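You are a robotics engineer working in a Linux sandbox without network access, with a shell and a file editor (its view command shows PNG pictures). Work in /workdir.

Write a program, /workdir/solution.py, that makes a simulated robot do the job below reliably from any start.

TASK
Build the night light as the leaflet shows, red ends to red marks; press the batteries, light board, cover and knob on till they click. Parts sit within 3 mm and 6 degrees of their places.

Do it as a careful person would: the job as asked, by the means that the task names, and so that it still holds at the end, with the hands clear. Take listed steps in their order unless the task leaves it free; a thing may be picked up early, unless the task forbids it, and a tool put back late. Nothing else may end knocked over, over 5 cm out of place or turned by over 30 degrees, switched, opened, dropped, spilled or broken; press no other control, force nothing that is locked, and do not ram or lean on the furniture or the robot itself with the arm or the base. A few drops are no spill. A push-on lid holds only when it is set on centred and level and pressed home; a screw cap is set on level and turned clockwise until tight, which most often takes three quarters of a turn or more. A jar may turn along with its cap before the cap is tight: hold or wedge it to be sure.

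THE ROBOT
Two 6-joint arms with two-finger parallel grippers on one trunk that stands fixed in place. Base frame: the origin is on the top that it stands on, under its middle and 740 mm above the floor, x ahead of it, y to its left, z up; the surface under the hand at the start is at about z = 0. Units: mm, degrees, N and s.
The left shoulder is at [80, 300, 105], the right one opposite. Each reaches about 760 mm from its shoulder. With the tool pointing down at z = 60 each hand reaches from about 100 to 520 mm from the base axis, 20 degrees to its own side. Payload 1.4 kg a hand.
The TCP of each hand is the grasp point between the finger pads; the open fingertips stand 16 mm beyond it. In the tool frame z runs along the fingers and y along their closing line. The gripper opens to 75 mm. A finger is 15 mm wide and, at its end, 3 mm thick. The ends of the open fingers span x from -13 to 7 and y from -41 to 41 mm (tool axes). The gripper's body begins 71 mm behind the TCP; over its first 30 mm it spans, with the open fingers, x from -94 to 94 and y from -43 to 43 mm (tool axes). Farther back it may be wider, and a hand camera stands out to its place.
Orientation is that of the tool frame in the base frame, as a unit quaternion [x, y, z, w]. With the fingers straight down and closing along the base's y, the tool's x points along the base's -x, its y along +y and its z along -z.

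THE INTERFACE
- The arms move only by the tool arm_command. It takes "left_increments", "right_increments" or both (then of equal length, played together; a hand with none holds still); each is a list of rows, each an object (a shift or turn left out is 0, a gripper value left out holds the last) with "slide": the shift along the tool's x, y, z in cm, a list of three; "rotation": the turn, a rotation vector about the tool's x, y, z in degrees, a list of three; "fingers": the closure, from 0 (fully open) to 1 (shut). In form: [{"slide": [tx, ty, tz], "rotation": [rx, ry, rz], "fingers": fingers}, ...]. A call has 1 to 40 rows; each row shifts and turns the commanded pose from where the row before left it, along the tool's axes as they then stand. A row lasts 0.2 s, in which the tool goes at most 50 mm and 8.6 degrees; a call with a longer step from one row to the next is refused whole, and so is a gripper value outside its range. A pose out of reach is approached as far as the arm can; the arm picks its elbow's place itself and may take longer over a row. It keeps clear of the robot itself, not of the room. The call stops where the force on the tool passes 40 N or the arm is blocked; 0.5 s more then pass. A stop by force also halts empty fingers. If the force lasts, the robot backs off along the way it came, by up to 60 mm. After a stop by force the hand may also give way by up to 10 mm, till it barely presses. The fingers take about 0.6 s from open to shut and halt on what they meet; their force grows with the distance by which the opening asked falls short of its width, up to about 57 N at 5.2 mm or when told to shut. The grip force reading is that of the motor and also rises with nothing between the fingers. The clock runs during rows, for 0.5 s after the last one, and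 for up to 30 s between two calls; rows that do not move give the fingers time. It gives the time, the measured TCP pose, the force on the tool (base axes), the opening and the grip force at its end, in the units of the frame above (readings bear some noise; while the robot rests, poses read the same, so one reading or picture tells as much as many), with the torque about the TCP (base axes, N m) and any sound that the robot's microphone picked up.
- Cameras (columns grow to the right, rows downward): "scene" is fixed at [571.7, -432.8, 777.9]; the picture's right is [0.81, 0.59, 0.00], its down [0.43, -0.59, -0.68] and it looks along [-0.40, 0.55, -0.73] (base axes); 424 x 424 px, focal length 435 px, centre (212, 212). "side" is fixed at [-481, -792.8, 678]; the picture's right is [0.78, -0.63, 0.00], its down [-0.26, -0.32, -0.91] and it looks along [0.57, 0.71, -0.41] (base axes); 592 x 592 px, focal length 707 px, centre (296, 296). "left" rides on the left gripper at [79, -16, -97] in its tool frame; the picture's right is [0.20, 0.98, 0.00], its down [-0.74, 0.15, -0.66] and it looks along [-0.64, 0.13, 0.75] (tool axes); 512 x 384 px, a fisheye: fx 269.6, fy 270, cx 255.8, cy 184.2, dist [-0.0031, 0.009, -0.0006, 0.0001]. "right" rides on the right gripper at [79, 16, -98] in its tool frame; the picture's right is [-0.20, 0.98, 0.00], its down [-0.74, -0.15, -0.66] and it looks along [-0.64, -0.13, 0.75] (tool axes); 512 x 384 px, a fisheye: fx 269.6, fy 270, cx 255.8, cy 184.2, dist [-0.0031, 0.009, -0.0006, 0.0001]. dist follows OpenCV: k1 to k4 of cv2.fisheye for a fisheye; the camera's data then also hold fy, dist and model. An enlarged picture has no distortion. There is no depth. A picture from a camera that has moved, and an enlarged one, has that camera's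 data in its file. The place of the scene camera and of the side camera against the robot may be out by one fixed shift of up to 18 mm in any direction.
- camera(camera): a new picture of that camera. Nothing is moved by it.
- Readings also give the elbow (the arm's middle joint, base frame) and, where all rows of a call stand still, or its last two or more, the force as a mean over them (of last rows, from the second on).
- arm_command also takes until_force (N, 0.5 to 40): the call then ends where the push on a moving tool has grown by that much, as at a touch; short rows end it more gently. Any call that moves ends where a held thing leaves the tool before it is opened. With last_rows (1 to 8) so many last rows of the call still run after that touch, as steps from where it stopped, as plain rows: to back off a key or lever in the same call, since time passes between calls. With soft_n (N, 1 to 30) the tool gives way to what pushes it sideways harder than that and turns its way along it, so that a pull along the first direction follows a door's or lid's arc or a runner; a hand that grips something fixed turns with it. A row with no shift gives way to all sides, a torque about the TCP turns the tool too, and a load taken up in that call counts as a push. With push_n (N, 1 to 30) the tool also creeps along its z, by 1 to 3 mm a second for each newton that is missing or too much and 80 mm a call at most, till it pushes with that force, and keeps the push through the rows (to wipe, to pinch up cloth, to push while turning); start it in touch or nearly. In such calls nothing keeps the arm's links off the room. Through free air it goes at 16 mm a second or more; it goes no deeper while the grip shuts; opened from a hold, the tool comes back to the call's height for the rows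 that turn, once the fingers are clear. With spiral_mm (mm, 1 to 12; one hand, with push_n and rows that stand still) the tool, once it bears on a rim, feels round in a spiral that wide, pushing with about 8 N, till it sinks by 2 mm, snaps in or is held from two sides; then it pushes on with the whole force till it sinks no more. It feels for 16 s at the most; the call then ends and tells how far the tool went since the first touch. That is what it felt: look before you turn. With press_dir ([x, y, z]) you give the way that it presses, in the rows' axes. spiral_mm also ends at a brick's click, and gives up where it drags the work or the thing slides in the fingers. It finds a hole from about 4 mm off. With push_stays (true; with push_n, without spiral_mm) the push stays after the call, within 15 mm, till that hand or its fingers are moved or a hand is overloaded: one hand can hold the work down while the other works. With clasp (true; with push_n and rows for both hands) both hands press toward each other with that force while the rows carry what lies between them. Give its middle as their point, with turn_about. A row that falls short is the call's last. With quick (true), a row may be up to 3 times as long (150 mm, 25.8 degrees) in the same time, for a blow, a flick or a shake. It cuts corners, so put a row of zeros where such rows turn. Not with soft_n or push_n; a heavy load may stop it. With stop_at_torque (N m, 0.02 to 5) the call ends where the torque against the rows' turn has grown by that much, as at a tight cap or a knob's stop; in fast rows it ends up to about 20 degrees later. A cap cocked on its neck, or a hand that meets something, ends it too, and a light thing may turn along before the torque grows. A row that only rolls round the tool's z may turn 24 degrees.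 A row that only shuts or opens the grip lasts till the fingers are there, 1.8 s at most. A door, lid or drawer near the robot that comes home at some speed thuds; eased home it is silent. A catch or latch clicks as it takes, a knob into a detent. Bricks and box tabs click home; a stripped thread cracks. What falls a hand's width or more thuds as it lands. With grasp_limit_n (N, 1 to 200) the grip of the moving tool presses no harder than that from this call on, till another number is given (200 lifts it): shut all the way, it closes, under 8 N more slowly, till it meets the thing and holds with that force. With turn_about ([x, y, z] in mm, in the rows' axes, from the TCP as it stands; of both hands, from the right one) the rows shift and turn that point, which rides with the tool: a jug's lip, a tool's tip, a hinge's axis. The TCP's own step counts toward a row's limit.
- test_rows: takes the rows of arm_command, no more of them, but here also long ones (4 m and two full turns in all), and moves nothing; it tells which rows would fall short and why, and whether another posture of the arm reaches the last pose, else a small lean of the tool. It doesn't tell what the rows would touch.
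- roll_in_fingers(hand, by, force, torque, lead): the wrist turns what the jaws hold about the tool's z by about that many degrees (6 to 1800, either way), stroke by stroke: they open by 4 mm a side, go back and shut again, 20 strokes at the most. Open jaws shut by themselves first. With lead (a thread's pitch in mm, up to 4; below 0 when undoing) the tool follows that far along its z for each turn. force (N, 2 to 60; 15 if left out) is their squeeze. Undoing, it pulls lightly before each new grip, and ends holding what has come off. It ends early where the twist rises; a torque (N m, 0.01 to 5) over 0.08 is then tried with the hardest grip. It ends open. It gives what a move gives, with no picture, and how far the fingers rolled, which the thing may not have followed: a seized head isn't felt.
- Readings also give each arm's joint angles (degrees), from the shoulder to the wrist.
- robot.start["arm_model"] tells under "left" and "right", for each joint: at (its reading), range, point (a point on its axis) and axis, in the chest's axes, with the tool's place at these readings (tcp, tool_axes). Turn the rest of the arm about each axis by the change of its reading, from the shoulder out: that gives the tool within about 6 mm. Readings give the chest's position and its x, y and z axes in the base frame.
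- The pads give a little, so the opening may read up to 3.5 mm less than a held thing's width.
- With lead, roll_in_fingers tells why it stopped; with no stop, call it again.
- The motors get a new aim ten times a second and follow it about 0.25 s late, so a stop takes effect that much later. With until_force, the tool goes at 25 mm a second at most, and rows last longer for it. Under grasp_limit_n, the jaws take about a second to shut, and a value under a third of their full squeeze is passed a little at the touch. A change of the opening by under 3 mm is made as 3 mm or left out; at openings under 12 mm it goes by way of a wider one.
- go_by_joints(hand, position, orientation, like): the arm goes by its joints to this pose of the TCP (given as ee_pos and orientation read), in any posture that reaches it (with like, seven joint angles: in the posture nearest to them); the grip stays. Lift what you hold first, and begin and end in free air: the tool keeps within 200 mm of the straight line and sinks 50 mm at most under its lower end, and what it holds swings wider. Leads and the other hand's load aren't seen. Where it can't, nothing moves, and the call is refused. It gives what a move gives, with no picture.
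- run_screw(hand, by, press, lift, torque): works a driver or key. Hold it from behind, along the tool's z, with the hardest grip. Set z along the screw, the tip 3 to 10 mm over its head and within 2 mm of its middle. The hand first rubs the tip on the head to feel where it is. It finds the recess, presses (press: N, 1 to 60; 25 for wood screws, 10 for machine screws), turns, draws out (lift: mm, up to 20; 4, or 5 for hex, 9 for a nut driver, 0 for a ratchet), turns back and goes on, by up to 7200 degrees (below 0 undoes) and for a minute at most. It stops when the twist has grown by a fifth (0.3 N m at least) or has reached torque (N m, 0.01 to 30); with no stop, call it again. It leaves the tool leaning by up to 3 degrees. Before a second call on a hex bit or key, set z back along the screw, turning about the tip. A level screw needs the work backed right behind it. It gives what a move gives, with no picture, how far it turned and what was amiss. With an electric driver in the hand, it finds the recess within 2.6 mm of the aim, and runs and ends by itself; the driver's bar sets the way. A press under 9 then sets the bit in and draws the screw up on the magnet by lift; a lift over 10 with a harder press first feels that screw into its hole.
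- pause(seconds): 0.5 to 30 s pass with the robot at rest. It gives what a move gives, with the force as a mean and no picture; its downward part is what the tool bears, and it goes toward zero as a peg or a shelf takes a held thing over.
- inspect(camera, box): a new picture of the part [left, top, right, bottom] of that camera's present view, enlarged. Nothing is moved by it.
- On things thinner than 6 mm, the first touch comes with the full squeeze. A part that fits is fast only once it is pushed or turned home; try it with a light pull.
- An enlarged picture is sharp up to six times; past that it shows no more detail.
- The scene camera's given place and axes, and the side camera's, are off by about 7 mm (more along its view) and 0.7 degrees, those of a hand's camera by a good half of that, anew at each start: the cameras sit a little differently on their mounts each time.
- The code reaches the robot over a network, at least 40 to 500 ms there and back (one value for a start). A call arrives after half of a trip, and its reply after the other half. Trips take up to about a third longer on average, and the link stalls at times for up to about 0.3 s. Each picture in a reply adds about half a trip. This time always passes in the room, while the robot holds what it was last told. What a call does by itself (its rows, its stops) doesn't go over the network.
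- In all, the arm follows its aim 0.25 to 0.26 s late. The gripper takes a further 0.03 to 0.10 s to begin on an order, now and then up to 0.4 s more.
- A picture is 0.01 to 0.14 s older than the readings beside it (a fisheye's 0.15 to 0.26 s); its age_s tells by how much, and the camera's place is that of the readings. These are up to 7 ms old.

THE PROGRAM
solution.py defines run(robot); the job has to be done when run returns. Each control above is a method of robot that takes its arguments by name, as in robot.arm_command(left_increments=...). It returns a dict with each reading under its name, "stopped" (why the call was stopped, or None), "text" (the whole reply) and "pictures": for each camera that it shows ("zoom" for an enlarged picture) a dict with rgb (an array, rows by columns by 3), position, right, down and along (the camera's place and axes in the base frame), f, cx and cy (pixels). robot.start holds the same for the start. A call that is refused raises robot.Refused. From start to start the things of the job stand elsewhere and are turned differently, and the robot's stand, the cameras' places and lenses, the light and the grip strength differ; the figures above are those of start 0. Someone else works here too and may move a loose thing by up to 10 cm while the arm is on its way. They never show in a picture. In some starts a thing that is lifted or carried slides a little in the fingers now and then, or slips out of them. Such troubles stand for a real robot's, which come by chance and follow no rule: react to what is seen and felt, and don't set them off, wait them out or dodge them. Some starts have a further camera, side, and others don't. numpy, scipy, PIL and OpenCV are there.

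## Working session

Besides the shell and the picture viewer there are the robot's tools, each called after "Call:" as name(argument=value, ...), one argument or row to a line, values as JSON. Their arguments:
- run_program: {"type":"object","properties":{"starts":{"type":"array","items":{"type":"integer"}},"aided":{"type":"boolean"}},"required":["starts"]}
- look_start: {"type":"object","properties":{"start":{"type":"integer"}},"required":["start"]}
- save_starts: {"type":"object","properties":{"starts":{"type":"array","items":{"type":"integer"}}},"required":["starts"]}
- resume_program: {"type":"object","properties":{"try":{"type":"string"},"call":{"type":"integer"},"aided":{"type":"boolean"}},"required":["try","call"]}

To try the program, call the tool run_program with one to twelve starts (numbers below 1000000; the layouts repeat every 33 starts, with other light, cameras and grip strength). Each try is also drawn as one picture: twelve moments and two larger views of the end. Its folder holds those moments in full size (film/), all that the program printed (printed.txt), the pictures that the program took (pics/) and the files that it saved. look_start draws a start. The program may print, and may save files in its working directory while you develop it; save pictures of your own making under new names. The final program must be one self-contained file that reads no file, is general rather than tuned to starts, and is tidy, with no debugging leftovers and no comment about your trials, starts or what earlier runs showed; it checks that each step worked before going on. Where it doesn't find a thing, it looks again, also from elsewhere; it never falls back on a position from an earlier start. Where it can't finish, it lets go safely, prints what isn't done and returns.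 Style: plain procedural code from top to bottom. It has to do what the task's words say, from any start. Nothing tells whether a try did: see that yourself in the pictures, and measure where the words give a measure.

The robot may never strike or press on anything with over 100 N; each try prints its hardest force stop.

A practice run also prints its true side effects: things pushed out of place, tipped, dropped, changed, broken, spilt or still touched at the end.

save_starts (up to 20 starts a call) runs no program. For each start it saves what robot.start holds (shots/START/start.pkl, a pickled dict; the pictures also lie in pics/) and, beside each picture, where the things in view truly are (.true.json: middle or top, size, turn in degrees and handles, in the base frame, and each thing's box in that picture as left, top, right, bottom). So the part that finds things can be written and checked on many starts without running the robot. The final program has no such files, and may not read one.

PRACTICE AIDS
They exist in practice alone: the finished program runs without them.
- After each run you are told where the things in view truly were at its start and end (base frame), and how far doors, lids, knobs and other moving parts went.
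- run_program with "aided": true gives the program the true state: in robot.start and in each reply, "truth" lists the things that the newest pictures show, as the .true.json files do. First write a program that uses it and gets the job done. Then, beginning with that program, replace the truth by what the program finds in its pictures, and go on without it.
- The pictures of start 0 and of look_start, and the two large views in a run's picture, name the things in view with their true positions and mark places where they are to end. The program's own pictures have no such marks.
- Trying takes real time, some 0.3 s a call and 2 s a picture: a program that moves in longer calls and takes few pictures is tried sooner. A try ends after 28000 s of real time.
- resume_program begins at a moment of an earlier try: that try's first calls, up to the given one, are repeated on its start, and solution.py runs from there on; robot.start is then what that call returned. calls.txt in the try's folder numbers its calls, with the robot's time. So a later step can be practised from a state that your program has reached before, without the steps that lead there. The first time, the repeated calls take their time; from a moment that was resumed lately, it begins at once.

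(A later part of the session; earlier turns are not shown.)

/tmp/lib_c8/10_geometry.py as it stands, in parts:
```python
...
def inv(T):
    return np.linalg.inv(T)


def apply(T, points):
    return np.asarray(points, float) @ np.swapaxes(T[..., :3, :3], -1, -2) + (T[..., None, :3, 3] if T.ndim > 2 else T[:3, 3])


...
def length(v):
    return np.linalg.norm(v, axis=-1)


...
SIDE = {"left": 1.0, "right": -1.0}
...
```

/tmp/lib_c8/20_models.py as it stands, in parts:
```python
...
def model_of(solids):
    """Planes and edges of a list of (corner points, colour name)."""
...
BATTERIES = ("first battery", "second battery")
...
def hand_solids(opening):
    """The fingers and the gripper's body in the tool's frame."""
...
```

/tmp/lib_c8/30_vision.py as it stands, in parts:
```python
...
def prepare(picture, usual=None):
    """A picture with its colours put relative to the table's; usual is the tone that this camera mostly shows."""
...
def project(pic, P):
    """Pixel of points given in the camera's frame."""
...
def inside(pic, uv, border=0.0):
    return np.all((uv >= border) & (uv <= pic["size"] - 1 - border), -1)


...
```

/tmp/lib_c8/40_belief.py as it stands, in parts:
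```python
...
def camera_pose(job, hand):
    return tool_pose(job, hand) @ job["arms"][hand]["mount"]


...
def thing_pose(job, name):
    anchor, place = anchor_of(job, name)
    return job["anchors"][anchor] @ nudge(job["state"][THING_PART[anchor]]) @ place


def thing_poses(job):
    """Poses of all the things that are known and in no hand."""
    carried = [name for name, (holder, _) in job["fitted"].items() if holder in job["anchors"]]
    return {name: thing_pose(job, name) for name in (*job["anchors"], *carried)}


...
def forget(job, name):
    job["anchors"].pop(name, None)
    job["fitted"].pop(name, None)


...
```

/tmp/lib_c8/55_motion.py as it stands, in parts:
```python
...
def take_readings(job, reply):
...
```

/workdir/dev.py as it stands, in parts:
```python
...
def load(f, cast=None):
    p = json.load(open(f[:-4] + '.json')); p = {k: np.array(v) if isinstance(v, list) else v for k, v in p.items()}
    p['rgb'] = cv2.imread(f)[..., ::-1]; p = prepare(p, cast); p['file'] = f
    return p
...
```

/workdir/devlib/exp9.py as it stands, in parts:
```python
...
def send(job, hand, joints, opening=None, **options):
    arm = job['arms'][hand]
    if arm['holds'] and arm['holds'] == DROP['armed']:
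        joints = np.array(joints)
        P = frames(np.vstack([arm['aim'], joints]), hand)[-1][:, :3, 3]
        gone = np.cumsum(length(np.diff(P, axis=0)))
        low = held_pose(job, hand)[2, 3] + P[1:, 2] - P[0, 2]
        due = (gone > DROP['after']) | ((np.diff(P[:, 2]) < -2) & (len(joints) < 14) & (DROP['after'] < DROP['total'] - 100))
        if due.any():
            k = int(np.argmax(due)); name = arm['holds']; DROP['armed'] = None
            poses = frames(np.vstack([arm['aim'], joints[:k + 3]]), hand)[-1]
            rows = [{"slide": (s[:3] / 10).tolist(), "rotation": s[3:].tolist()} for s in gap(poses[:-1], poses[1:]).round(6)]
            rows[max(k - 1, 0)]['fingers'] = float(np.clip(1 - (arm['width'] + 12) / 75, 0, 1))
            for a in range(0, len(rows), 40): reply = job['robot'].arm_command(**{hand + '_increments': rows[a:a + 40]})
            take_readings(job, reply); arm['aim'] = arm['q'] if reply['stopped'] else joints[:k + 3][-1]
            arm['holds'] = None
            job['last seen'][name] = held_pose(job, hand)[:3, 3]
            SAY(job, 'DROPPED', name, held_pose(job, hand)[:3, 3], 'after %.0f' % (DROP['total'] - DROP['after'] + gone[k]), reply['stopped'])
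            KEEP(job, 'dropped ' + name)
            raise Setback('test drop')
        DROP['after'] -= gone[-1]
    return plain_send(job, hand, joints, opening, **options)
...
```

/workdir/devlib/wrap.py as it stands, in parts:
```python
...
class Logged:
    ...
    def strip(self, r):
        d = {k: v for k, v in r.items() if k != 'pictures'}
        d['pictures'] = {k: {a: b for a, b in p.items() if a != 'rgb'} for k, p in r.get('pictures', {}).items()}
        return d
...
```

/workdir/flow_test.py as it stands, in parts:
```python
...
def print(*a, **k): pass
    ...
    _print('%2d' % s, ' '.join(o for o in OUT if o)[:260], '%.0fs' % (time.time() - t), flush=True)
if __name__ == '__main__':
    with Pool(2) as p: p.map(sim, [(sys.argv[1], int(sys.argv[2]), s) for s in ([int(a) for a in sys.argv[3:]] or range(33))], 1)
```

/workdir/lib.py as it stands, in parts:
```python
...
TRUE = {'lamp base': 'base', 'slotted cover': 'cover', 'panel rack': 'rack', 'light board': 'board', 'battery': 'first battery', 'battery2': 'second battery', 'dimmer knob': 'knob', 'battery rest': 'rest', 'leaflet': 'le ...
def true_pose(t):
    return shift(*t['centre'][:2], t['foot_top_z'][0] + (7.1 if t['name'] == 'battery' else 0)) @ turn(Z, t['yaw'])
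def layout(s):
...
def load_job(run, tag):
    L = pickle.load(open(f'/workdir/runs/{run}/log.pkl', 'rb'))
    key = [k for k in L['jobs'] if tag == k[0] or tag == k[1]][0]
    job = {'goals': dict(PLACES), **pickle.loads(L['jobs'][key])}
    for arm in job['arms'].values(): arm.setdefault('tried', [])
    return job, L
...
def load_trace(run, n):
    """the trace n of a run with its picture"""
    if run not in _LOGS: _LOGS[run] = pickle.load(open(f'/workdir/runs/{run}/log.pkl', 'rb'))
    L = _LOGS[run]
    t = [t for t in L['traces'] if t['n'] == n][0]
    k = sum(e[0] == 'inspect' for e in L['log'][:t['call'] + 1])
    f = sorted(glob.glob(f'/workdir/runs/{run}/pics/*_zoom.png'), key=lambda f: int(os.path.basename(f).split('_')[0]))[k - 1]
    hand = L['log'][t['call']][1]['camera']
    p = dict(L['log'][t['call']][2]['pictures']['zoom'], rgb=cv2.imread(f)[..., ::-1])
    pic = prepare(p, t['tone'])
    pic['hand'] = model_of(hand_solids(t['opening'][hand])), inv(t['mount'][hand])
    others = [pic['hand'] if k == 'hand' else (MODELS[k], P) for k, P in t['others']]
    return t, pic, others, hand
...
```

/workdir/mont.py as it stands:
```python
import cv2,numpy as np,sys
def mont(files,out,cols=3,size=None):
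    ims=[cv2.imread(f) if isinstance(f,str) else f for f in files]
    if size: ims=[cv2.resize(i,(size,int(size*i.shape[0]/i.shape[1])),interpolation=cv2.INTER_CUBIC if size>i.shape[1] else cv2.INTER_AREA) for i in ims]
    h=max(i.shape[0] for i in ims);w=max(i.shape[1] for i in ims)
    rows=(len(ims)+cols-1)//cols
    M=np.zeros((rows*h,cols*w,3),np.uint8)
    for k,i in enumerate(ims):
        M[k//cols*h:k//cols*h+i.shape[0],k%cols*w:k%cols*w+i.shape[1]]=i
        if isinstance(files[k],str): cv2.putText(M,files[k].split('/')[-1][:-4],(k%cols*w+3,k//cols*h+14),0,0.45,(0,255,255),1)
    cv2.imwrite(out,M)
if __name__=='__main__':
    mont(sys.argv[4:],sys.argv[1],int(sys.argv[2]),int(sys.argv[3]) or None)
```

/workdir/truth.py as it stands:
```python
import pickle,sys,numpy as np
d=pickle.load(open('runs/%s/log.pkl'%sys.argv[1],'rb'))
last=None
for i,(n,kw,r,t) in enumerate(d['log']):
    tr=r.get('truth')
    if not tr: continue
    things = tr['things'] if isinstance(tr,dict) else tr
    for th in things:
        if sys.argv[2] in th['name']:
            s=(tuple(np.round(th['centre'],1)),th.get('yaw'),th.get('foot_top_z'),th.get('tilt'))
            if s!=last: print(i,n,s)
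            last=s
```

Call:
run_program(
  starts=[0,3,6,9,12,17,22,27],
  aided=true,
)

```text
start 0: the program ran to its end; ended at 545 s after 249 calls; force stops 0; side effects: none; picture: runs/023_start0/film.png
truly, at the start (base frame, mm): lamp base middle [151.0, 56.0, 27.0], turned -4.0 degrees; wave panel middle [187.0, -81.0, 31.0], turned -106.0 degrees; hill panel middle [231.0, -93.0, 43.0], turned -106.0 degrees; mountain panel middle [275.0, -106.0, 56.0], turned -106.0 degrees; sun panel middle [318.0, -118.0, 70.0], turned -106.0 degrees; battery middle [368.0, 323.0, 7.0], turned -68.0 degrees; battery middle [228.0, 531.0, 7.0], turned -123.0 degrees; light board middle [171.0, 288.0, 8.0], turned 144.0 degrees; slotted cover middle [390.0, 78.0, 22.0], turned -78.0 degrees; dimmer knob middle [297.0, 187.0, 9.0], turned -89.0 degrees; battery rest middle [260.0, 430.0, 7.0], turned 0.0 degrees; panel rack middle [253.0, -99.0, 10.0], turned -106.0 degrees; leaflet middle [591.0, 16.0, 133.0], turned -87.0 degrees
truly, at the end (base frame, mm): lamp base middle [286.0, 52.0, 43.0], turned 60.0 degrees; wave panel middle [181.0, -102.0, 31.0], turned -106.0 degrees; hill panel middle [231.0, -93.0, 43.0], turned -106.0 degrees; mountain panel middle [275.0, -106.0, 56.0], turned -106.0 degrees; sun panel middle [318.0, -118.0, 70.0], turned -106.0 degrees; battery middle [332.0, 135.0, 21.0], turned 110.0 degrees; battery middle [228.0, 531.0, 7.0], turned -123.0 degrees; light board middle [171.0, 288.0, 8.0], turned 144.0 degrees; slotted cover middle [401.0, 80.0, 22.0], turned -81.0 degrees; dimmer knob middle [307.0, 192.0, 9.0], turned -89.0 degrees; battery rest middle [260.0, 430.0, 7.0], turned 0.0 degrees; panel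 rack middle [253.0, -100.0, 10.0], turned -106.0 degrees
Trying again: test drop
Trying again: the base is not seen at its place
Stopped: the base was not found
calls 249 cpu 112

start 3: the program ran to its end; ended at 705 s after 400 calls; force stops 0; side effects: none; picture: runs/023_start3/film.png
truly, at the start (base frame, mm): lamp base middle [412.0, 189.0, 27.0], turned 9.0 degrees; wave panel middle [287.0, 61.0, 31.0], turned -162.0 degrees; hill panel middle [301.0, 17.0, 43.0], turned -162.0 degrees; mountain panel middle [315.0, -27.0, 56.0], turned -162.0 degrees; sun panel middle [329.0, -69.0, 70.0], turned -162.0 degrees; battery middle [601.0, 183.0, 7.0], turned 143.0 degrees; battery middle [550.0, 279.0, 7.0], turned 135.0 degrees; light board middle [634.0, 335.0, 8.0], turned 26.0 degrees; slotted cover middle [357.0, 453.0, 22.0], turned -120.0 degrees; dimmer knob middle [499.0, 428.0, 9.0], turned 28.0 degrees; battery rest middle [629.0, 474.0, 7.0], turned -45.0 degrees; panel rack middle [308.0, -5.0, 10.0], turned -162.0 degrees; leaflet middle [535.0, -118.0, 133.0], turned -145.0 degrees
truly, at the end (base frame, mm): lamp base middle [414.0, 187.0, 27.0], turned 8.0 degrees; wave panel middle [287.0, 61.0, 31.0], turned -162.0 degrees; hill panel middle [301.0, 17.0, 43.0], turned -162.0 degrees; mountain panel middle [315.0, -27.0, 56.0], turned -162.0 degrees; sun panel middle [329.0, -69.0, 70.0], turned -162.0 degrees; battery middle [458.0, 164.0, 27.0], turned 7.0 degrees; battery middle [379.0, 153.0, 27.0], turned 8.0 degrees; light board middle [412.0, 205.0, 24.0], turned 8.0 degrees; slotted cover middle [414.0, 187.0, 32.0], turned 8.0 degrees; dimmer knob middle [418.0, 159.0, 51.0], turned 24.0 degrees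; leaflet middle [535.0, -118.0, 133.0], turned -145.0 degrees; panel rack middle [308.0, -5.0, 10.0], turned -162.0 degrees
Trying again: test drop
fitted first battery; Trying again: test drop
Trying again: the second battery slipped out of the fingers
fitted second battery; Trying again: test drop
fitted board; Trying again: the fingers missed the cover
Trying again: test drop
fitted cover; Trying again: test drop
Trying again: the fingers missed the knob
fitted knob; calls 400 cpu 60

start 6: the program ran to its end; ended at 412 s after 206 calls; force stops 0; side effects: none; picture: runs/023_start6/film.png
truly, at the start (base frame, mm): lamp base middle [299.0, 93.0, 27.0], turned 176.0 degrees; wave panel middle [257.0, -182.0, 31.0], turned -91.0 degrees; hill panel middle [303.0, -183.0, 43.0], turned -91.0 degrees; mountain panel middle [349.0, -184.0, 56.0], turned -91.0 degrees; sun panel middle [393.0, -185.0, 70.0], turned -91.0 degrees; battery middle [543.0, 371.0, 7.0], turned 109.0 degrees; battery middle [172.0, 102.0, 7.0], turned 138.0 degrees; light board middle [113.0, 22.0, 8.0], turned 46.0 degrees; slotted cover middle [301.0, 255.0, 22.0], turned 170.0 degrees; dimmer knob middle [424.0, 328.0, 9.0], turned 139.0 degrees; panel rack middle [326.0, -184.0, 10.0], turned -91.0 degrees; battery rest middle [260.0, 430.0, 7.0], turned 0.0 degrees; leaflet middle [612.0, 103.0, 133.0], turned -88.0 degrees
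truly, at the end (base frame, mm): lamp base middle [299.0, 93.0, 27.0], turned 177.0 degrees; wave panel middle [257.0, -182.0, 31.0], turned -91.0 degrees; hill panel middle [303.0, -183.0, 43.0], turned -91.0 degrees; mountain panel middle [349.0, -184.0, 56.0], turned -91.0 degrees; sun panel middle [393.0, -185.0, 70.0], turned -91.0 degrees; battery middle [341.0, 119.0, 28.0], turned 177.0 degrees; battery middle [261.0, 124.0, 28.0], turned 176.0 degrees; light board middle [293.0, 78.0, 28.0], turned 179.0 degrees; slotted cover middle [301.0, 255.0, 22.0], turned 170.0 degrees; dimmer knob middle [424.0, 328.0, 9.0], turned 139.0 degrees; battery rest middle [260.0, 430.0, 7.0], turned 0.0 degrees; panel rack middle [326.0, -184.0, 10.0], turned -91.0 degrees
Trying again: test drop
Trying again: the first battery slipped out of the fingers
fitted first battery; Trying again: the second battery has moved
Trying again: test drop
fitted second battery; Trying again: test drop
Stopped: the board was not found
calls 206 cpu 52

start 9: the program ran to its end; ended at 574 s after 282 calls; force stops 0; side effects: none; picture: runs/023_start9/film.png
truly, at the start (base frame, mm): lamp base middle [251.0, -178.0, 27.0], turned -94.0 degrees; wave panel middle [297.0, -358.0, 31.0], turned -111.0 degrees; hill panel middle [340.0, -375.0, 43.0], turned -111.0 degrees; mountain panel middle [383.0, -391.0, 56.0], turned -111.0 degrees; sun panel middle [425.0, -407.0, 70.0], turned -111.0 degrees; battery middle [350.0, 286.0, 7.0], turned 161.0 degrees; battery middle [311.0, 96.0, 7.0], turned 102.0 degrees; light board middle [425.0, 269.0, 8.0], turned 102.0 degrees; slotted cover middle [136.0, 49.0, 22.0], turned -73.0 degrees; dimmer knob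 middle [338.0, 207.0, 9.0], turned -2.0 degrees; panel rack middle [361.0, -383.0, 10.0], turned -111.0 degrees; battery rest middle [260.0, 230.0, 7.0], turned 0.0 degrees; leaflet middle [517.0, -61.0, 133.0], turned -90.0 degrees
truly, at the end (base frame, mm): lamp base middle [250.0, -178.0, 27.0], turned -94.0 degrees; wave panel middle [297.0, -358.0, 31.0], turned -111.0 degrees; hill panel middle [340.0, -375.0, 43.0], turned -111.0 degrees; mountain panel middle [383.0, -391.0, 56.0], turned -111.0 degrees; sun panel middle [425.0, -407.0, 70.0], turned -111.0 degrees; light board middle [269.0, -179.0, 24.0], turned -94.0 degrees; slotted cover middle [250.0, -178.0, 32.0], turned -94.0 degrees; dimmer knob middle [222.0, -176.0, 51.0], turned -51.0 degrees; battery rest middle [260.0, 230.0, 7.0], turned 0.0 degrees; panel rack middle [361.0, -383.0, 10.0], turned -111.0 degrees; leaflet middle [517.0, -61.0, 133.0], turned -90.0 degrees
Trying again: test drop
fitted first battery; Trying again: test drop
fitted second battery; Trying again: the board is not where it was
Trying again: test drop
fitted board; Trying again: test drop
fitted cover; Trying again: test drop
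fitted knob; calls 282 cpu 67

start 12: the program ran to its end; ended at 364 s after 194 calls; force stops 0; side effects: none; picture: runs/023_start12/film.png
truly, at the start (base frame, mm): lamp base middle [230.0, -228.0, 27.0], turned -89.0 degrees; wave panel middle [180.0, -385.0, 31.0], turned -111.0 degrees; hill panel middle [223.0, -401.0, 43.0], turned -111.0 degrees; mountain panel middle [266.0, -418.0, 56.0], turned -111.0 degrees; sun panel middle [308.0, -434.0, 70.0], turned -111.0 degrees; battery middle [436.0, 64.0, 7.0], turned 3.0 degrees; battery middle [67.0, 82.0, 7.0], turned 39.0 degrees; light board middle [346.0, -260.0, 8.0], turned 55.0 degrees; slotted cover middle [182.0, -45.0, 22.0], turned -114.0 degrees; dimmer knob middle [301.0, -63.0, 9.0], turned -13.0 degrees; battery rest middle [260.0, 130.0, 7.0], turned 0.0 degrees; panel rack middle [245.0, -410.0, 10.0], turned -111.0 degrees
truly, at the end (base frame, mm): lamp base middle [230.0, -228.0, 27.0], turned -90.0 degrees; wave panel middle [180.0, -385.0, 31.0], turned -111.0 degrees; hill panel middle [223.0, -401.0, 43.0], turned -111.0 degrees; mountain panel middle [266.0, -418.0, 56.0], turned -111.0 degrees; sun panel middle [308.0, -434.0, 70.0], turned -111.0 degrees; battery middle [201.0, -188.0, 27.0], turned -89.0 degrees; battery middle [202.0, -268.0, 27.0], turned -89.0 degrees; light board middle [301.0, -217.0, 30.0], turned -5.0 degrees; slotted cover middle [182.0, -45.0, 22.0], turned -114.0 degrees; dimmer knob middle [301.0, -63.0, 9.0], turned -13.0 degrees; panel rack middle [245.0, -410.0, 10.0], turned -111.0 degrees; battery rest middle [260.0, 130.0, 7.0], turned 0.0 degrees; leaflet middle [573.0, -257.0, 133.0], turned -77.0 degrees
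Trying again: test drop
fitted first battery; Trying again: test drop
fitted second battery; Trying again: test drop
Stopped: the board was not found
calls 194 cpu 47

start 17: the program ran to its end; ended at 503 s after 239 calls; force stops 0; side effects: none; picture: runs/023_start17/film.png
truly, at the start (base frame, mm): lamp base middle [348.0, -186.0, 27.0], turned -77.0 degrees; wave panel middle [188.0, -426.0, 31.0], turned -81.0 degrees; hill panel middle [233.0, -419.0, 43.0], turned -81.0 degrees; mountain panel middle [279.0, -412.0, 56.0], turned -81.0 degrees; sun panel middle [323.0, -405.0, 70.0], turned -81.0 degrees; battery middle [455.0, 208.0, 7.0], turned -147.0 degrees; battery middle [222.0, 337.0, 7.0], turned -121.0 degrees; light board middle [308.0, 33.0, 8.0], turned -1.0 degrees; slotted cover middle [160.0, -14.0, 22.0], turned 152.0 degrees; dimmer knob middle [367.0, 241.0, 9.0], turned 145.0 degrees; battery rest middle [260.0, 230.0, 7.0], turned 0.0 degrees; panel rack middle [256.0, -415.0, 10.0], turned -81.0 degrees; leaflet middle [578.0, -92.0, 133.0], turned -93.0 degrees
truly, at the end (base frame, mm): lamp base middle [348.0, -187.0, 27.0], turned -77.0 degrees; wave panel middle [188.0, -426.0, 31.0], turned -81.0 degrees; hill panel middle [233.0, -419.0, 43.0], turned -81.0 degrees; mountain panel middle [279.0, -412.0, 56.0], turned -81.0 degrees; sun panel middle [323.0, -405.0, 70.0], turned -81.0 degrees; battery middle [330.0, -232.0, 27.0], turned -77.0 degrees; battery middle [312.0, -154.0, 28.0], turned -77.0 degrees; light board middle [367.0, -182.0, 25.0], turned -77.0 degrees; slotted cover middle [160.0, -14.0, 22.0], turned 152.0 degrees; dimmer knob middle [367.0, 241.0, 9.0], turned 145.0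 degrees; battery rest middle [260.0, 230.0, 7.0], turned 0.0 degrees; panel rack middle [256.0, -415.0, 10.0], turned -81.0 degrees
Trying again: test drop
Trying again: the first battery is not where it was
fitted first battery; Trying again: test drop
fitted second battery; Trying again: test drop
Stopped: the board was not found
calls 239 cpu 68

start 22: the program ran to its end; ended at 606 s after 341 calls; force stops 0; side effects: none; picture: runs/023_start22/film.png
truly, at the start (base frame, mm): lamp base middle [312.0, -202.0, 27.0], turned 169.0 degrees; wave panel middle [130.0, -420.0, 31.0], turned -88.0 degrees; hill panel middle [176.0, -418.0, 43.0], turned -88.0 degrees; mountain panel middle [222.0, -417.0, 56.0], turned -88.0 degrees; sun panel middle [267.0, -416.0, 70.0], turned -88.0 degrees; battery middle [350.0, 60.0, 7.0], turned 152.0 degrees; battery middle [432.0, 32.0, 7.0], turned -14.0 degrees; light board middle [459.0, 156.0, 8.0], turned -159.0 degrees; slotted cover middle [206.0, 19.0, 22.0], turned -39.0 degrees; dimmer knob middle [30.0, 174.0, 9.0], turned -46.0 degrees; panel rack middle [199.0, -418.0, 10.0], turned -88.0 degrees; battery rest middle [260.0, 230.0, 7.0], turned 0.0 degrees
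truly, at the end (base frame, mm): lamp base middle [313.0, -202.0, 27.0], turned 169.0 degrees; wave panel middle [130.0, -420.0, 31.0], turned -88.0 degrees; hill panel middle [176.0, -418.0, 43.0], turned -88.0 degrees; mountain panel middle [222.0, -417.0, 56.0], turned -88.0 degrees; sun panel middle [267.0, -416.0, 70.0], turned -88.0 degrees; battery middle [357.0, -182.0, 27.0], turned 170.0 degrees; battery middle [279.0, -167.0, 28.0], turned 169.0 degrees; light board middle [309.0, -221.0, 24.0], turned 169.0 degrees; slotted cover middle [313.0, -202.0, 32.0], turned 169.0 degrees; dimmer knob middle [160.0, -89.0, 11.0], turned 126.0 degrees; battery rest middle [260.0, 230.0, 7.0], turned 0.0 degrees; panel rack middle [199.0, -418.0, 10.0], turned -88.0 degrees
Trying again: test drop
fitted first battery; Trying again: test drop
fitted second battery; Trying again: the board has moved
Trying again: test drop
fitted board; Trying again: test drop
fitted cover; Trying again: test drop
Trying again: the knob is not where it was
Stopped: the knob was not found
calls 341 cpu 72

start 27: the program ran to its end; ended at 827 s after 469 calls; force stops 0; side effects: none; picture: runs/023_start27/film.png
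truly, at the start (base frame, mm): lamp base middle [275.0, -106.0, 27.0], turned 168.0 degrees; wave panel middle [289.0, -302.0, 31.0], turned -98.0 degrees; hill panel middle [334.0, -309.0, 43.0], turned -98.0 degrees; mountain panel middle [380.0, -315.0, 56.0], turned -98.0 degrees; sun panel middle [424.0, -322.0, 70.0], turned -98.0 degrees; battery middle [137.0, 181.0, 7.0], turned -89.0 degrees; battery middle [394.0, 326.0, 7.0], turned 179.0 degrees; light board middle [427.0, -133.0, 8.0], turned -7.0 degrees; slotted cover middle [326.0, 130.0, 22.0], turned 23.0 degrees; dimmer knob middle [79.0, 44.0, 9.0], turned 79.0 degrees; panel rack middle [357.0, -312.0, 10.0], turned -98.0 degrees; battery rest middle [260.0, 330.0, 7.0], turned 0.0 degrees; leaflet middle [609.0, -14.0, 133.0], turned -96.0 degrees
truly, at the end (base frame, mm): lamp base middle [275.0, -106.0, 27.0], turned 169.0 degrees; wave panel middle [289.0, -302.0, 31.0], turned -98.0 degrees; hill panel middle [334.0, -309.0, 43.0], turned -98.0 degrees; mountain panel middle [380.0, -315.0, 56.0], turned -98.0 degrees; sun panel middle [424.0, -322.0, 70.0], turned -98.0 degrees; battery middle [241.0, -71.0, 28.0], turned 169.0 degrees; battery middle [320.0, -86.0, 27.0], turned 170.0 degrees; light board middle [272.0, -124.0, 24.0], turned 169.0 degrees; slotted cover middle [275.0, -106.0, 32.0], turned 169.0 degrees; dimmer knob middle [271.0, -55.0, 51.0], turned 28.0 degrees; battery rest middle [260.0, 330.0, 7.0], turned 0.0 degrees; panel rack middle [357.0, -312.0, 10.0], turned -98.0 degrees
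Trying again: test drop
fitted first battery; Trying again: test drop
fitted second battery; Trying again: test drop
fitted board; Trying again: test drop
Trying again: the cover has moved
Trying again: the cover has moved
fitted cover; Trying again: test drop
Trying again: the knob is not where it was
Trying again: the knob is not where it was
Stopped: the knob was not found
calls 469 cpu 84
```

```bash
cd /workdir; sed -n '/===== first/,$p' runs/023_start0/said.txt | grep -v "mark " | cut -c1-150 | head -40; python3 truth.py 023_start0 base | head; python3 truth.py 023_start0 'battery' | grep -v "260.0\|228.0" | head -20
```

```text
[61 116s] ===== first battery left score 115 True out [0. 0. 1.] pitch 10
[63 124s]   #21 observe first battery share 0.93 n 78 odd 22 moved [-15.7 -10.   -3.   -0.9  -3.9  -4. ]
[65 131s]   #22 observe first battery share 0.94 n 120 odd 4 moved [ 2.8  1.9  0.8 -0.1 -0.1 -1.3]
[67 136s] closed first battery 12.9 [ 0.4 -0.8 -0.2 -0.  -0.1 -0.1]
[69 138s]   #23 held first battery share 0.97 n 77 odd -1 moved [ 2.   0.1 -0.2 -0.   0.5  0.6]
[70 146s] DROPPED first battery [248.9 138.3 106.3] after 276 None
[70 146s] SETBACK test drop
[73 150s]   #24 found 0.87 True first battery share 0.94 n 118 odd 8 moved [  0.6  -3.1  -6.4   1.7  -2.  -14.8]
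[73 150s] ===== first battery left score 93 True out [0. 0. 1.] pitch 5
[75 158s]   #25 observe first battery share 0.99 n 125 odd 3 moved [ 2.4 -1.  -1.1 -0.   0.8 -0.6]
[77 163s] closed first battery 12.9 [ 0.2 -0.7  0.   0.2 -0.  -0.1]
[79 166s]   #26 held first battery share 0.98 n 84 odd -1 moved [0.2 0.1 0.5 0.3 1.5 0.3]
[81 171s]   #27 observe base share 0.89 n 227 odd 1 moved [13.2  4.   1.1 -0.   0.4 -2.1]
[83 177s]   #28 observe base share 0.91 n 249 odd 2 moved [-0.5 -0.4  2.1 -0.3 -0.5  0.2]
[85 180s]   #29 observe base share 0.92 n 294 odd 1 moved [-1.  -0.1  0.6  0.  -0.2  0. ]
[86 180s]   #30 held first battery share 0.98 n 81 odd -1 moved [-0.2  0.1  0.1  0.2 -1.1  0.3]
[88 183s]   #31 observe base share 0.88 n 259 odd 1 moved [-0.1  0.3  0.6 -0.1 -0.2  0. ]
[93 191s]     unsettled [-1.3 -0.  -0.3  0.  -0.2 -0.1]
[93 191s] try first battery base (0, 0) 0
[94 193s] down first battery [ -0.7  -0.9   4.8 -30.    0.1  -0.1] [0.2 1.1 3.4]
[101 207s]   pressed 36 False
[104 210s]   #32 held first battery share 0.69 n 60 odd -1 moved [-0.8 -0.   0.7  0.  -0.7  0.5]
[106 214s]   #33 UNSEEN base share 0.12 n 37 odd -1 moved [-0.   2.  -1.  -0.2 -0.3  5.1]
[111 222s]     unsettled [ 4.   9.  -0.6 -1.8  1.   0.1]
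[111 222s] try first battery base (0, 0) 0
[112 226s] down first battery [  3.4  -6.2   4.7 -31.6  -0.8  -0.2] [ 0.4 -1.1 -0.2]
[119 240s]   pressed 36 False
[122 243s]   #34 held first battery share 0.64 n 56 odd -1 moved [ 0.1 -0.  -0.2  0.  -0.3  0.5]
[124 247s]   #35 UNSEEN base share 0.38 n 90 odd -1 moved [11.  -3.7  4.9 -0.6  0.7 10.2]
[129 256s]     unsettled [ 5.4 20.4  2.6 -5.2  0.8 -0.8]
[129 256s] try first battery base (0, 1.3) 0
[130 261s] down first battery [  3.6 -19.6  20.3 -36.1  -1.3  -1.5] [-0.  -1.6  0.3]
[132 263s]   #36 held first battery share 0.71 n 60 odd -1 moved [-0.1 -0.   0.1  0.   0.8  0.5]
[134 266s]   #37 UNSEEN base share 0.38 n 89 odd -1 moved [  9.3 -11.9   4.7  -0.5   0.7   9.3]
[139 276s]     unsettled [ 5.  21.   3.3 -5.2  1.2 -1. ]
[139 276s] try first battery base (0, -1.3) 0
[140 281s] down first battery [  3.3 -22.1  21.4 -36.   -1.4  -1.5] [ 0.6 -0.7 -0.1]
[142 283s]   #38 held first battery share 0.71 n 60 odd -1 moved [ 0.  -0.  -0.   0.   0.7  0.5]
[144 286s]   #39 UNSEEN base share 0.40 n 91 odd -1 moved [ 9.9 -8.9  5.6 -0.7  0.6  9. ]
[149 295s]     unsettled [ 4.2 16.8  2.  -4.4  0.7 -0.7]
0 start ((np.float64(151.0), np.float64(56.0), np.float64(27.0)), -4.0, [0.0, 53.0], 0)
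102 arm_command ((np.float64(153.0), np.float64(44.0), np.float64(34.0)), -2.0, [-1.0, 68.0], 9)
103 arm_command ((np.float64(156.0), np.float64(30.0), np.float64(44.0)), -1.0, [-2.0, 90.0], 24)
105 arm_command ((np.float64(156.0), np.float64(35.0), np.float64(46.0)), -3.0, [-2.0, 94.0], 29)
107 arm_command ((np.float64(155.0), np.float64(45.0), np.float64(38.0)), -4.0, [-2.0, 78.0], 17)
108 arm_command ((np.float64(155.0), np.float64(45.0), np.float64(37.0)), -4.0, [-2.0, 76.0], 16)
110 arm_command ((np.float64(155.0), np.float64(46.0), np.float64(37.0)), -3.0, [-2.0, 75.0], 15)
111 arm_command ((np.float64(155.0), np.float64(47.0), np.float64(36.0)), -4.0, [-2.0, 74.0], 14)
112 arm_command ((np.float64(155.0), np.float64(49.0), np.float64(28.0)), -4.0, [0.0, 55.0], 1)
113 arm_command ((np.float64(155.0), np.float64(49.0), np.float64(27.0)), -4.0, [0.0, 53.0], 0)
0 start ((np.float64(368.0), np.float64(323.0), np.float64(7.0)), -68.0, [0.0, 14.0], 0)
1 arm_command ((np.float64(368.0), np.float64(323.0), np.float64(7.0)), -68.0, [0.0, 14.0], 0)
2 arm_command ((np.float64(368.0), np.float64(323.0), np.float64(7.0)), -68.0, [0.0, 14.0], 0)
3 arm_command ((np.float64(368.0), np.float64(323.0), np.float64(7.0)), -68.0, [0.0, 14.0], 0)
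4 inspect ((np.float64(368.0), np.float64(323.0), np.float64(7.0)), -68.0, [0.0, 14.0], 0)
5 arm_command ((np.float64(368.0), np.float64(323.0), np.float64(7.0)), -68.0, [0.0, 14.0], 0)
6 inspect ((np.float64(368.0), np.float64(323.0), np.float64(7.0)), -68.0, [0.0, 14.0], 0)
7 arm_command ((np.float64(368.0), np.float64(323.0), np.float64(7.0)), -68.0, [0.0, 14.0], 0)
8 inspect ((np.float64(368.0), np.float64(323.0), np.float64(7.0)), -68.0, [0.0, 14.0], 0)
9 arm_command ((np.float64(368.0), np.float64(323.0), np.float64(7.0)), -68.0, [0.0, 14.0], 0)
10 arm_command ((np.float64(368.0), np.float64(323.0), np.float64(7.0)), -68.0, [0.0, 14.0], 0)
11 arm_command ((np.float64(368.0), np.float64(323.0), np.float64(7.0)), -68.0, [0.0, 14.0], 0)
12 inspect ((np.float64(368.0), np.float64(323.0), np.float64(7.0)), -68.0, [0.0, 14.0], 0)
13 arm_command ((np.float64(368.0), np.float64(323.0), np.float64(7.0)), -68.0, [0.0, 14.0], 0)
14 inspect ((np.float64(368.0), np.float64(323.0), np.float64(7.0)), -68.0, [0.0, 14.0], 0)
15 arm_command ((np.float64(368.0), np.float64(323.0), np.float64(7.0)), -68.0, [0.0, 14.0], 0)
16 inspect ((np.float64(368.0), np.float64(323.0), np.float64(7.0)), -68.0, [0.0, 14.0], 0)
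17 camera ((np.float64(368.0), np.float64(323.0), np.float64(7.0)), -68.0, [0.0, 14.0], 0)
18 arm_command ((np.float64(368.0), np.float64(323.0), np.float64(7.0)), -68.0, [0.0, 14.0], 0)
19 arm_command ((np.float64(368.0), np.float64(323.0), np.float64(7.0)), -68.0, [0.0, 14.0], 0)
```

View /workdir/runs/023_start0/film.png

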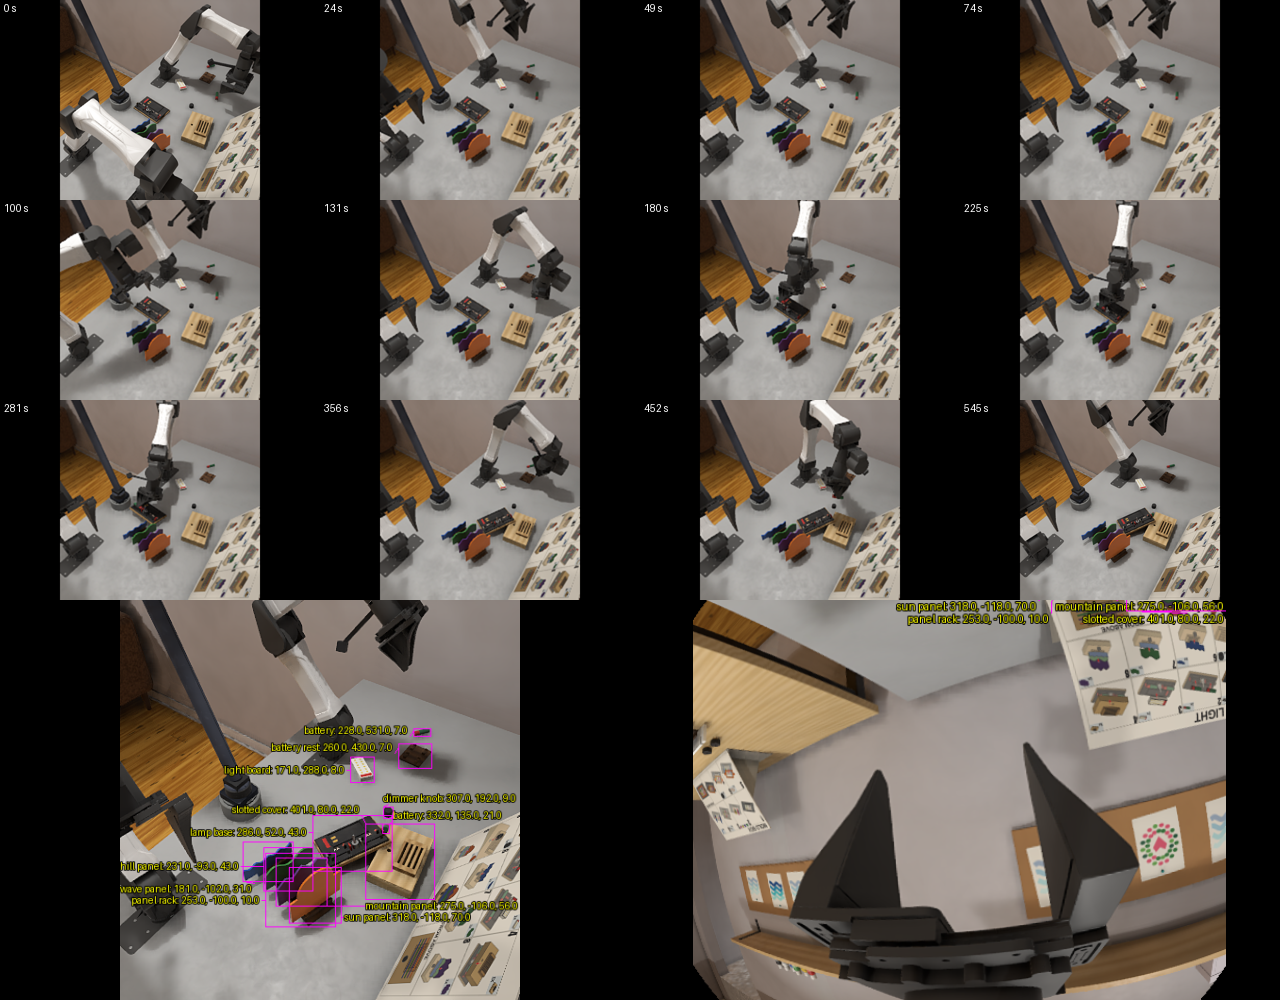

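```bash
cd /workdir; cat > t.py <<'E'
from lib import *
L = pickle.load(open('runs/023_start0/log.pkl','rb'))['log']
for k in range(88, 108):
    name, kw, r, _ = L[k]
    th = r.get('truth') or []
    th = th['things'] if isinstance(th, dict) else th
    b = [(t['centre'], t['tilt'], t['yaw']) for t in th if t['name'] == 'battery' and t['centre'][1] < 200]
    print(k, name, r.get('time_s'), r.get('left_ee_pos'), r.get('left_force'), r.get('left_opening'), r.get('heard'), r.get('stopped'), b)
import collections
c = collections.Counter()
for f in glob.glob('runs/0[12][3-8]_*/log.pkl'):
    for name, kw, r, _ in pickle.load(open(f, 'rb'))['log']: c[str(r.get('heard'))] += 1
print(c)
E
python3 t.py
```

```text
88 inspect None None None None None None [([109.0, 31.0, 43.0], 121, -3.0)]
89 arm_command 185.0 [104.0, 32.7, 58.1] [-0.4, 0.3, 0.0] 12.9 None None [([109.0, 31.0, 43.0], 121, -3.0)]
90 arm_command 186.4 [103.3, 32.3, 58.7] [-0.2, 0.5, -1.4] 12.9 None None [([109.0, 31.0, 43.0], 121, -3.0)]
91 arm_command 187.8 [104.3, 32.6, 58.4] [-0.2, 0.3, 0.6] 12.9 None None [([109.0, 31.0, 43.0], 121, -3.0)]
92 arm_command 189.2 [102.8, 32.1, 58.7] [0.2, 0.5, -1.5] 12.9 None None [([109.0, 31.0, 43.0], 121, -3.0)]
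93 arm_command 190.7 [104.1, 32.4, 58.6] [0.1, 0.4, -1.3] 12.9 None None [([109.0, 31.0, 43.0], 121, -3.0)]
94 arm_command 193.3 [103.2, 31.2, 48.3] [0.9, 1.0, 2.6] 12.9 None None [([109.0, 30.0, 33.0], 121, -3.0)]
95 arm_command 195.5 [104.2, 32.5, 46.2] [0.0, 0.1, 8.0] 12.9 None None [([109.0, 30.0, 32.0], 120, -3.0)]
96 arm_command 197.7 [102.9, 33.4, 43.9] [-0.1, -0.5, 10.8] 12.9 None None [([109.0, 30.0, 30.0], 121, -3.0)]
97 arm_command 199.9 [102.5, 35.4, 41.1] [0.2, -1.6, 14.4] 12.9 None None [([109.0, 30.0, 30.0], 121, -3.0)]
98 arm_command 202.2 [102.0, 37.8, 37.7] [-0.9, -1.7, 18.4] 12.9 None None [([109.0, 30.0, 30.0], 120, -3.0)]
99 arm_command 204.4 [100.5, 38.7, 36.9] [-0.4, 0.1, 23.0] 12.9 None None [([110.0, 30.0, 30.0], 121, -3.0)]
100 arm_command 205.8 [101.0, 39.1, 36.4] [-0.7, -0.1, 24.2] 12.9 None None [([110.0, 31.0, 30.0], 121, -3.0)]
101 arm_command 206.8 [101.0, 39.1, 36.4] [-1.5, -0.8, 25.0] 12.9 None None [([110.0, 31.0, 30.0], 121, -3.0)]
102 arm_command 208.8 [106.9, 19.7, 58.2] [-0.8, 0.5, -3.5] 12.9 None None [([113.0, 18.0, 42.0], 116, -2.0)]
103 arm_command 210.4 [111.6, 9.8, 75.8] [-0.8, -0.7, -2.9] 12.9 None None [([116.0, 7.0, 60.0], 112, 0.0)]
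104 inspect None None None None None None [([116.0, 7.0, 60.0], 112, 0.0)]
105 arm_command 213.6 [110.4, 17.5, 78.9] [-0.5, 0.0, -2.6] 12.9 None None [([115.0, 15.0, 63.0], 115, -3.0)]
106 inspect None None None None None None [([115.0, 15.0, 63.0], 115, -3.0)]
107 arm_command 216.2 [107.4, 24.4, 65.1] [0.2, 0.1, -1.3] 12.9 None None [([114.0, 22.0, 49.0], 118, -4.0)]
Counter({'None': 15296, 'snap': 164, 'pop': 8, 'thud': 7})
```

```bash
cd /workdir; cat > t.py <<'E'
from lib import *
import re
out = []
for run in sorted(glob.glob('runs/0[12][3-8]_*')):
    if not os.path.exists(run + '/said.txt'): continue
    lines = open(run + '/said.txt').read().split('\n'); L = None
    for a, b in zip(lines, lines[1:]):
        m = re.match(r'\[(\d+) \d+s\] down (first battery|second battery|board|cover|knob) \[([^\]]*)\]', a); p = re.match(r'\[(\d+) \d+s\]   pressed (\d+) (\w+)', b)
        if m and p:
            L = L or pickle.load(open(run + '/log.pkl', 'rb'))['log']
            n0, n1 = int(m[1]), int(p[1]); hand = 'left' if 'left_increments' in L[n0][1] else 'right'
            g = np.array(m[3].split(), float)
            P = np.array([L[k][2][hand + '_ee_pos'] for k in range(n0, n1 + 1)]); F = np.array([L[k][2][hand + '_force'][2] for k in range(n0, n1 + 1)])
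            out.append((m[2][:3], abs(g[3]), run[5:], int(p[2]), p[3], (P[-1] - P[0]).round(), F[-1], g[:3]))
for o in out:
    if o[4] == 'False' or o[3] > 21 or o[1] > 8 and o[0] in ('fir', 'sec'): print(*o)
import collections
for k in ('fir', 'sec', 'boa', 'cov', 'kno'): print(k, sorted(collections.Counter((o[3], o[4]) for o in out if o[0] == k).items()))
E
python3 t.py
```

```text
sec 20.0 018_start56 21 True [  1.   2. -10.] 17.0 [0.8 0.  4.9]
sec 20.1 018_start62 11 True [-1.  1. -9.] 8.0 [0.6 0.4 4.5]
fir 30.0 023_start0 36 False [ -2.   8. -12.] 25.0 [-0.7 -0.9  4.8]
fir 31.6 023_start0 36 False [ -4.   8. -11.] 26.7 [ 3.4 -6.2  4.7]
fir 19.8 023_start12 11 True [ 2. -0. -6.] 9.3 [ 0.7 -0.8  4.3]
sec 10.0 023_start17 11 True [ 1.  1. -5.] 10.4 [-0.3  0.1  4.5]
fir 20.2 023_start22 11 True [ -1.   3. -11.] 8.7 [-1.1  0.9  5.2]
fir 20.2 023_start27 11 True [ 2.  2. -8.] 8.3 [-0.3  0.4  4.7]
sec 10.4 023_start27 11 True [ 1.  1. -7.] 8.4 [-0.2  1.2  5.3]
boa 0.1 023_start3 36 False [-8.  3. -8.] 35.7 [ 1.3 -1.   2.2]
boa 0.2 023_start3 36 False [-8.  3. -8.] 35.0 [ 1.7 -0.7  3.6]
fir 30.2 023_start6 11 True [-0.  2. -7.] 9.8 [-0.   0.3  4.8]
fir [((11, 'True'), 18), ((16, 'True'), 1), ((36, 'False'), 2)]
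sec [((6, 'True'), 1), ((11, 'True'), 15), ((16, 'True'), 2), ((21, 'True'), 1)]
boa [((11, 'True'), 2), ((16, 'True'), 16), ((36, 'False'), 2)]
cov [((11, 'True'), 1), ((16, 'True'), 12), ((21, 'True'), 2)]
kno [((11, 'True'), 4), ((16, 'True'), 8), ((21, 'True'), 1)]
```

```bash
cd /workdir; cat > t.py <<'E'
from lib import *
for run in sorted(glob.glob('runs/023_*')):
    L = pickle.load(open(run + '/log.pkl', 'rb'))
    for (n, tag) in L['jobs']:
        if tag.startswith('dropped'):
            name = tag[8:]; key = {v: k for k, v in TRUE.items()}[name].replace('2', '')
            job = pickle.loads(L['jobs'][n, tag]); at = job['last seen'][name]
            for k in range(n + 1, len(L['log'])):
                th = L['log'][k][2].get('truth') or []; th = th['things'] if isinstance(th, dict) else th
                th = [t for t in th if t['name'] == key and (key != 'battery' or all(length(np.array(t['centre']) - T[:3, 3]) > 8 for o, T in thing_poses(job).items() if o in BATTERIES and o != name))]
                if th:
                    t = min(th, key=lambda t: length(np.array(t['centre']) - at))
                    print(run[9:], n, name[:6], 'from z %.0f' % at[2], 'went %.0f' % length(np.array(t['centre'])[:2] - at[:2]), 'z', t['foot_top_z'], 'tilt', t['tilt'], 'to base %.0f' % length(np.array(t['centre'])[:2] - thing_pose(job, 'base')[:2, 3])); break
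E
python3 t.py; rm -f v/*.png; ls runs/023_start12/film | tail -4; python3 - <<'E'
import re
for s in (6,12,22,27):
    print(s, [l.strip()[:90] for l in open(f'/workdir/runs/023_start{s}/said.txt') if 'found' in l][-4:])
E
```

```text
start0 70 first  from z 106 went 99 z [-2.0, 17.0] tilt 155 to base 205
start12 70 first  from z 82 went 36 z [-2.0, 16.0] tilt 15 to base 355
start12 114 second from z 37 went 10 z [-1.0, 16.0] tilt 76 to base 358
start12 152 board from z 82 went 40 z [0.0, 61.0] tilt 108 to base 75
start17 75 first  from z 79 went 3 z [0.0, 14.0] tilt 1 to base 541
start17 152 second from z 85 went 77 z [-2.0, 16.0] tilt 158 to base 208
start17 195 board from z 44 went 7 z [17.0, 32.0] tilt 0 to base 12
start22 63 first  from z 36 went 12 z [-1.0, 15.0] tilt 7 to base 261
start22 112 second from z 110 went 60 z [18.0, 37.0] tilt 27 to base 39
start22 151 board from z 126 went 56 z [0.0, 15.0] tilt 0 to base 326
start22 190 cover from z 53 went 4 z [0.0, 44.0] tilt 0 to base 249
start22 234 knob from z 196 went 84 z [-2.0, 24.0] tilt 90 to base 195
start27 65 first  from z 75 went 49 z [-1.0, 16.0] tilt 12 to base 440
start27 109 second from z 88 went 61 z [0.0, 15.0] tilt 2 to base 303
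start27 157 board from z 73 went 28 z [0.0, 15.0] tilt 0 to base 174
start27 198 cover from z 76 went 35 z [0.0, 44.0] tilt 0 to base 246
start27 269 knob from z 74 went 30 z [42.0, 59.0] tilt 0 to base 57
start3 50 first  from z 59 went 18 z [0.0, 15.0] tilt 2 to base 227
start3 87 second from z 37 went 27 z [-2.0, 16.0] tilt 23 to base 167
start3 166 board from z 54 went 38 z [0.0, 15.0] tilt 0 to base 241
start3 290 cover from z 55 went 24 z [0.0, 44.0] tilt 0 to base 306
start3 355 knob from z 83 went 111 z [0.0, 17.0] tilt 0 to base 232
start6 74 first  from z 134 went 39 z [-1.0, 15.0] tilt 173 to base 286
start6 129 second from z 44 went 9 z [0.0, 15.0] tilt 4 to base 131
start6 163 board from z 53 went 9 z [20.0, 35.0] tilt 0 to base 25
start9 59 first  from z 81 went 6 z [-1.0, 16.0] tilt 13 to base 285
start9 118 second from z 80 went 60 z [-2.0, 17.0] tilt 65 to base 356
start9 169 board from z 78 went 27 z [0.0, 15.0] tilt 0 to base 306
start9 209 cover from z 85 went 69 z [0.0, 44.0] tilt 0 to base 112
start9 252 knob from z 64 went 9 z [0.0, 17.0] tilt 0 to base 394
08_204s.png
09_247s.png
10_316s.png
11_364s.png
6 ['[77 138s]   #30 found 0.84 True first battery share 0.97 n 109 odd 1 moved [ -1.6  -0.1  -', '[88 156s]   #33 found 0.83 True first battery share 0.98 n 117 odd 12 moved [ -1.9  -0.7  ', '[132 254s]   #44 found 0.79 True second battery share 0.92 n 110 odd 1 moved [-0.3 -1.4 -1', '[205 406s] TROUBLE the board was not found']
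12 ['[51 70s]   #20 found 0.90 True rest share 0.93 n 124 odd 1 moved [-2.3 -2.2  4.6  0.4 -0.4', '[73 111s]   #25 found 0.85 True first battery share 0.85 n 101 odd 0 moved [ 1.  -1.1 -1.3', '[117 204s]   #36 found 0.84 True second battery share 1.00 n 102 odd 1 moved [  1.2  -0.5 ', '[193 360s] TROUBLE the board was not found']
22 ['[336 600s]   #113 found 0.41 False knob share 0.38 n 9 odd -1 moved [28.4  4.   3.9 -0.2 -', '[339 603s]   #114 found 0.33 False knob share 0.17 n 8 odd -1 moved [-0.3  2.7  0.8 -0.2  ', '[340 603s]   #115 found 0.18 False knob share 0.10 n 11 odd -1 moved [-2.5  2.   4.9 -0.1 ', '[340 603s] TROUBLE the knob was not found']
27 ['[460 814s]   #142 found 0.34 False knob share 0.33 n 18 odd -1 moved [-0.1 -0.3  1.2  0.1 ', '[464 817s]   #143 found 0.31 False knob share 0.28 n 19 odd -1 moved [ 1.5 -0.5  4.3  0.3 ', '[468 820s]   #144 found 0.28 False knob share 0.16 n 10 odd -1 moved [-14.4  26.6  -1.   -', '[468 820s] TROUBLE the knob was not found']
```

```bash
cd /workdir
cat > fallen.py <<'E'
from lib import *
def truth_at(L, k, key):
    for j in list(range(k, len(L['log']))) + list(range(k, 0, -1)):
        th = L['log'][j][2].get('truth') or []; th = th['things'] if isinstance(th, dict) else th
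        th = [t for t in th if t['name'] == key]
        if th: return th
def views(run, name):
    """overview pictures taken after the drop of a part, each with a job that fits it"""
    L = pickle.load(open(f'runs/{run}/log.pkl', 'rb'))
    n, tag = [k for k in L['jobs'] if k[1] == 'dropped ' + name][0]
    end = min([k[0] for k in L['jobs'] if k[0] > n] + [len(L['log'])])
    files = sorted(glob.glob(f'runs/{run}/pics/*.png'), key=lambda f: int(os.path.basename(f).split('_')[0]))
    for k in range(n, min(end + 1, len(L['log']))):
        call, kw, r, _ = L['log'][k]
        if call == 'camera' and kw['camera'] in SIDE:
            hand = kw['camera']; job = load_job(run, tag)[0]; forget(job, name)
            take_readings(job, [e[2] for e in L['log'][:k] if 'left_ee_pos' in e[2]][-1])
            m = sum(e[0] == 'camera' and e[1]['camera'] == hand for e in L['log'][:k + 1])
            f = [f for f in files if f.endswith(hand + '.png') and not os.path.basename(f).startswith('000')][m - 1]
            pic = prepare(dict(r['pictures'][hand], rgb=cv2.imread(f)[..., ::-1]), job['arms'][hand]['tone'])
            pic['hand'] = model_of(hand_solids(job['arms'][hand]['opening'])), inv(job['arms'][hand]['mount'])
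            key = {v: k for k, v in TRUE.items()}[name].replace('2', '')
            t = min(truth_at(L, k, key), key=lambda t: length(np.array(t['centre']) - job['last seen'][name]) + 1000 * any(length(np.array(t['centre']) - T[:3, 3]) < 9 for o, T in thing_poses(job).items() if o in BATTERIES))
            yield job, hand, pic, t
CASES = [('023_start6', 'board'), ('023_start12', 'board'), ('023_start17', 'board'), ('023_start22', 'knob'), ('023_start27', 'knob'), ('023_start22', 'second battery')]
if __name__ == '__main__':
    rows = []
    for run, name in CASES:
        row = []
        for job, hand, pic, t in views(run, name):
            P = apply(inv(camera_pose(job, hand)), t['centre']); uv = project(pic, P)
            if inside(pic, uv, 20) and length(P) < 450 and len(row) < 6:
                row.append(cv2.resize(cv2.getRectSubPix(np.ascontiguousarray(pic['rgb'][..., ::-1]), (100, 100), tuple(map(float, uv))), (200, 200), interpolation=cv2.INTER_CUBIC))
        rows.append(np.hstack(row + [np.zeros((200, 200, 3), np.uint8)] * (6 - len(row))))
    cv2.imwrite('v/a.png', np.vstack(rows))
E
ls runs/023_start6/pics | head -12 | tr '\n' ' '; python3 fallen.py
```

```text
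000_left.json 000_left.png 000_right.json 000_right.png 000_scene.json 000_scene.png 000_side.json 000_side.png 005_zoom.json 005_zoom.png 007_zoom.json 007_zoom.png 
```

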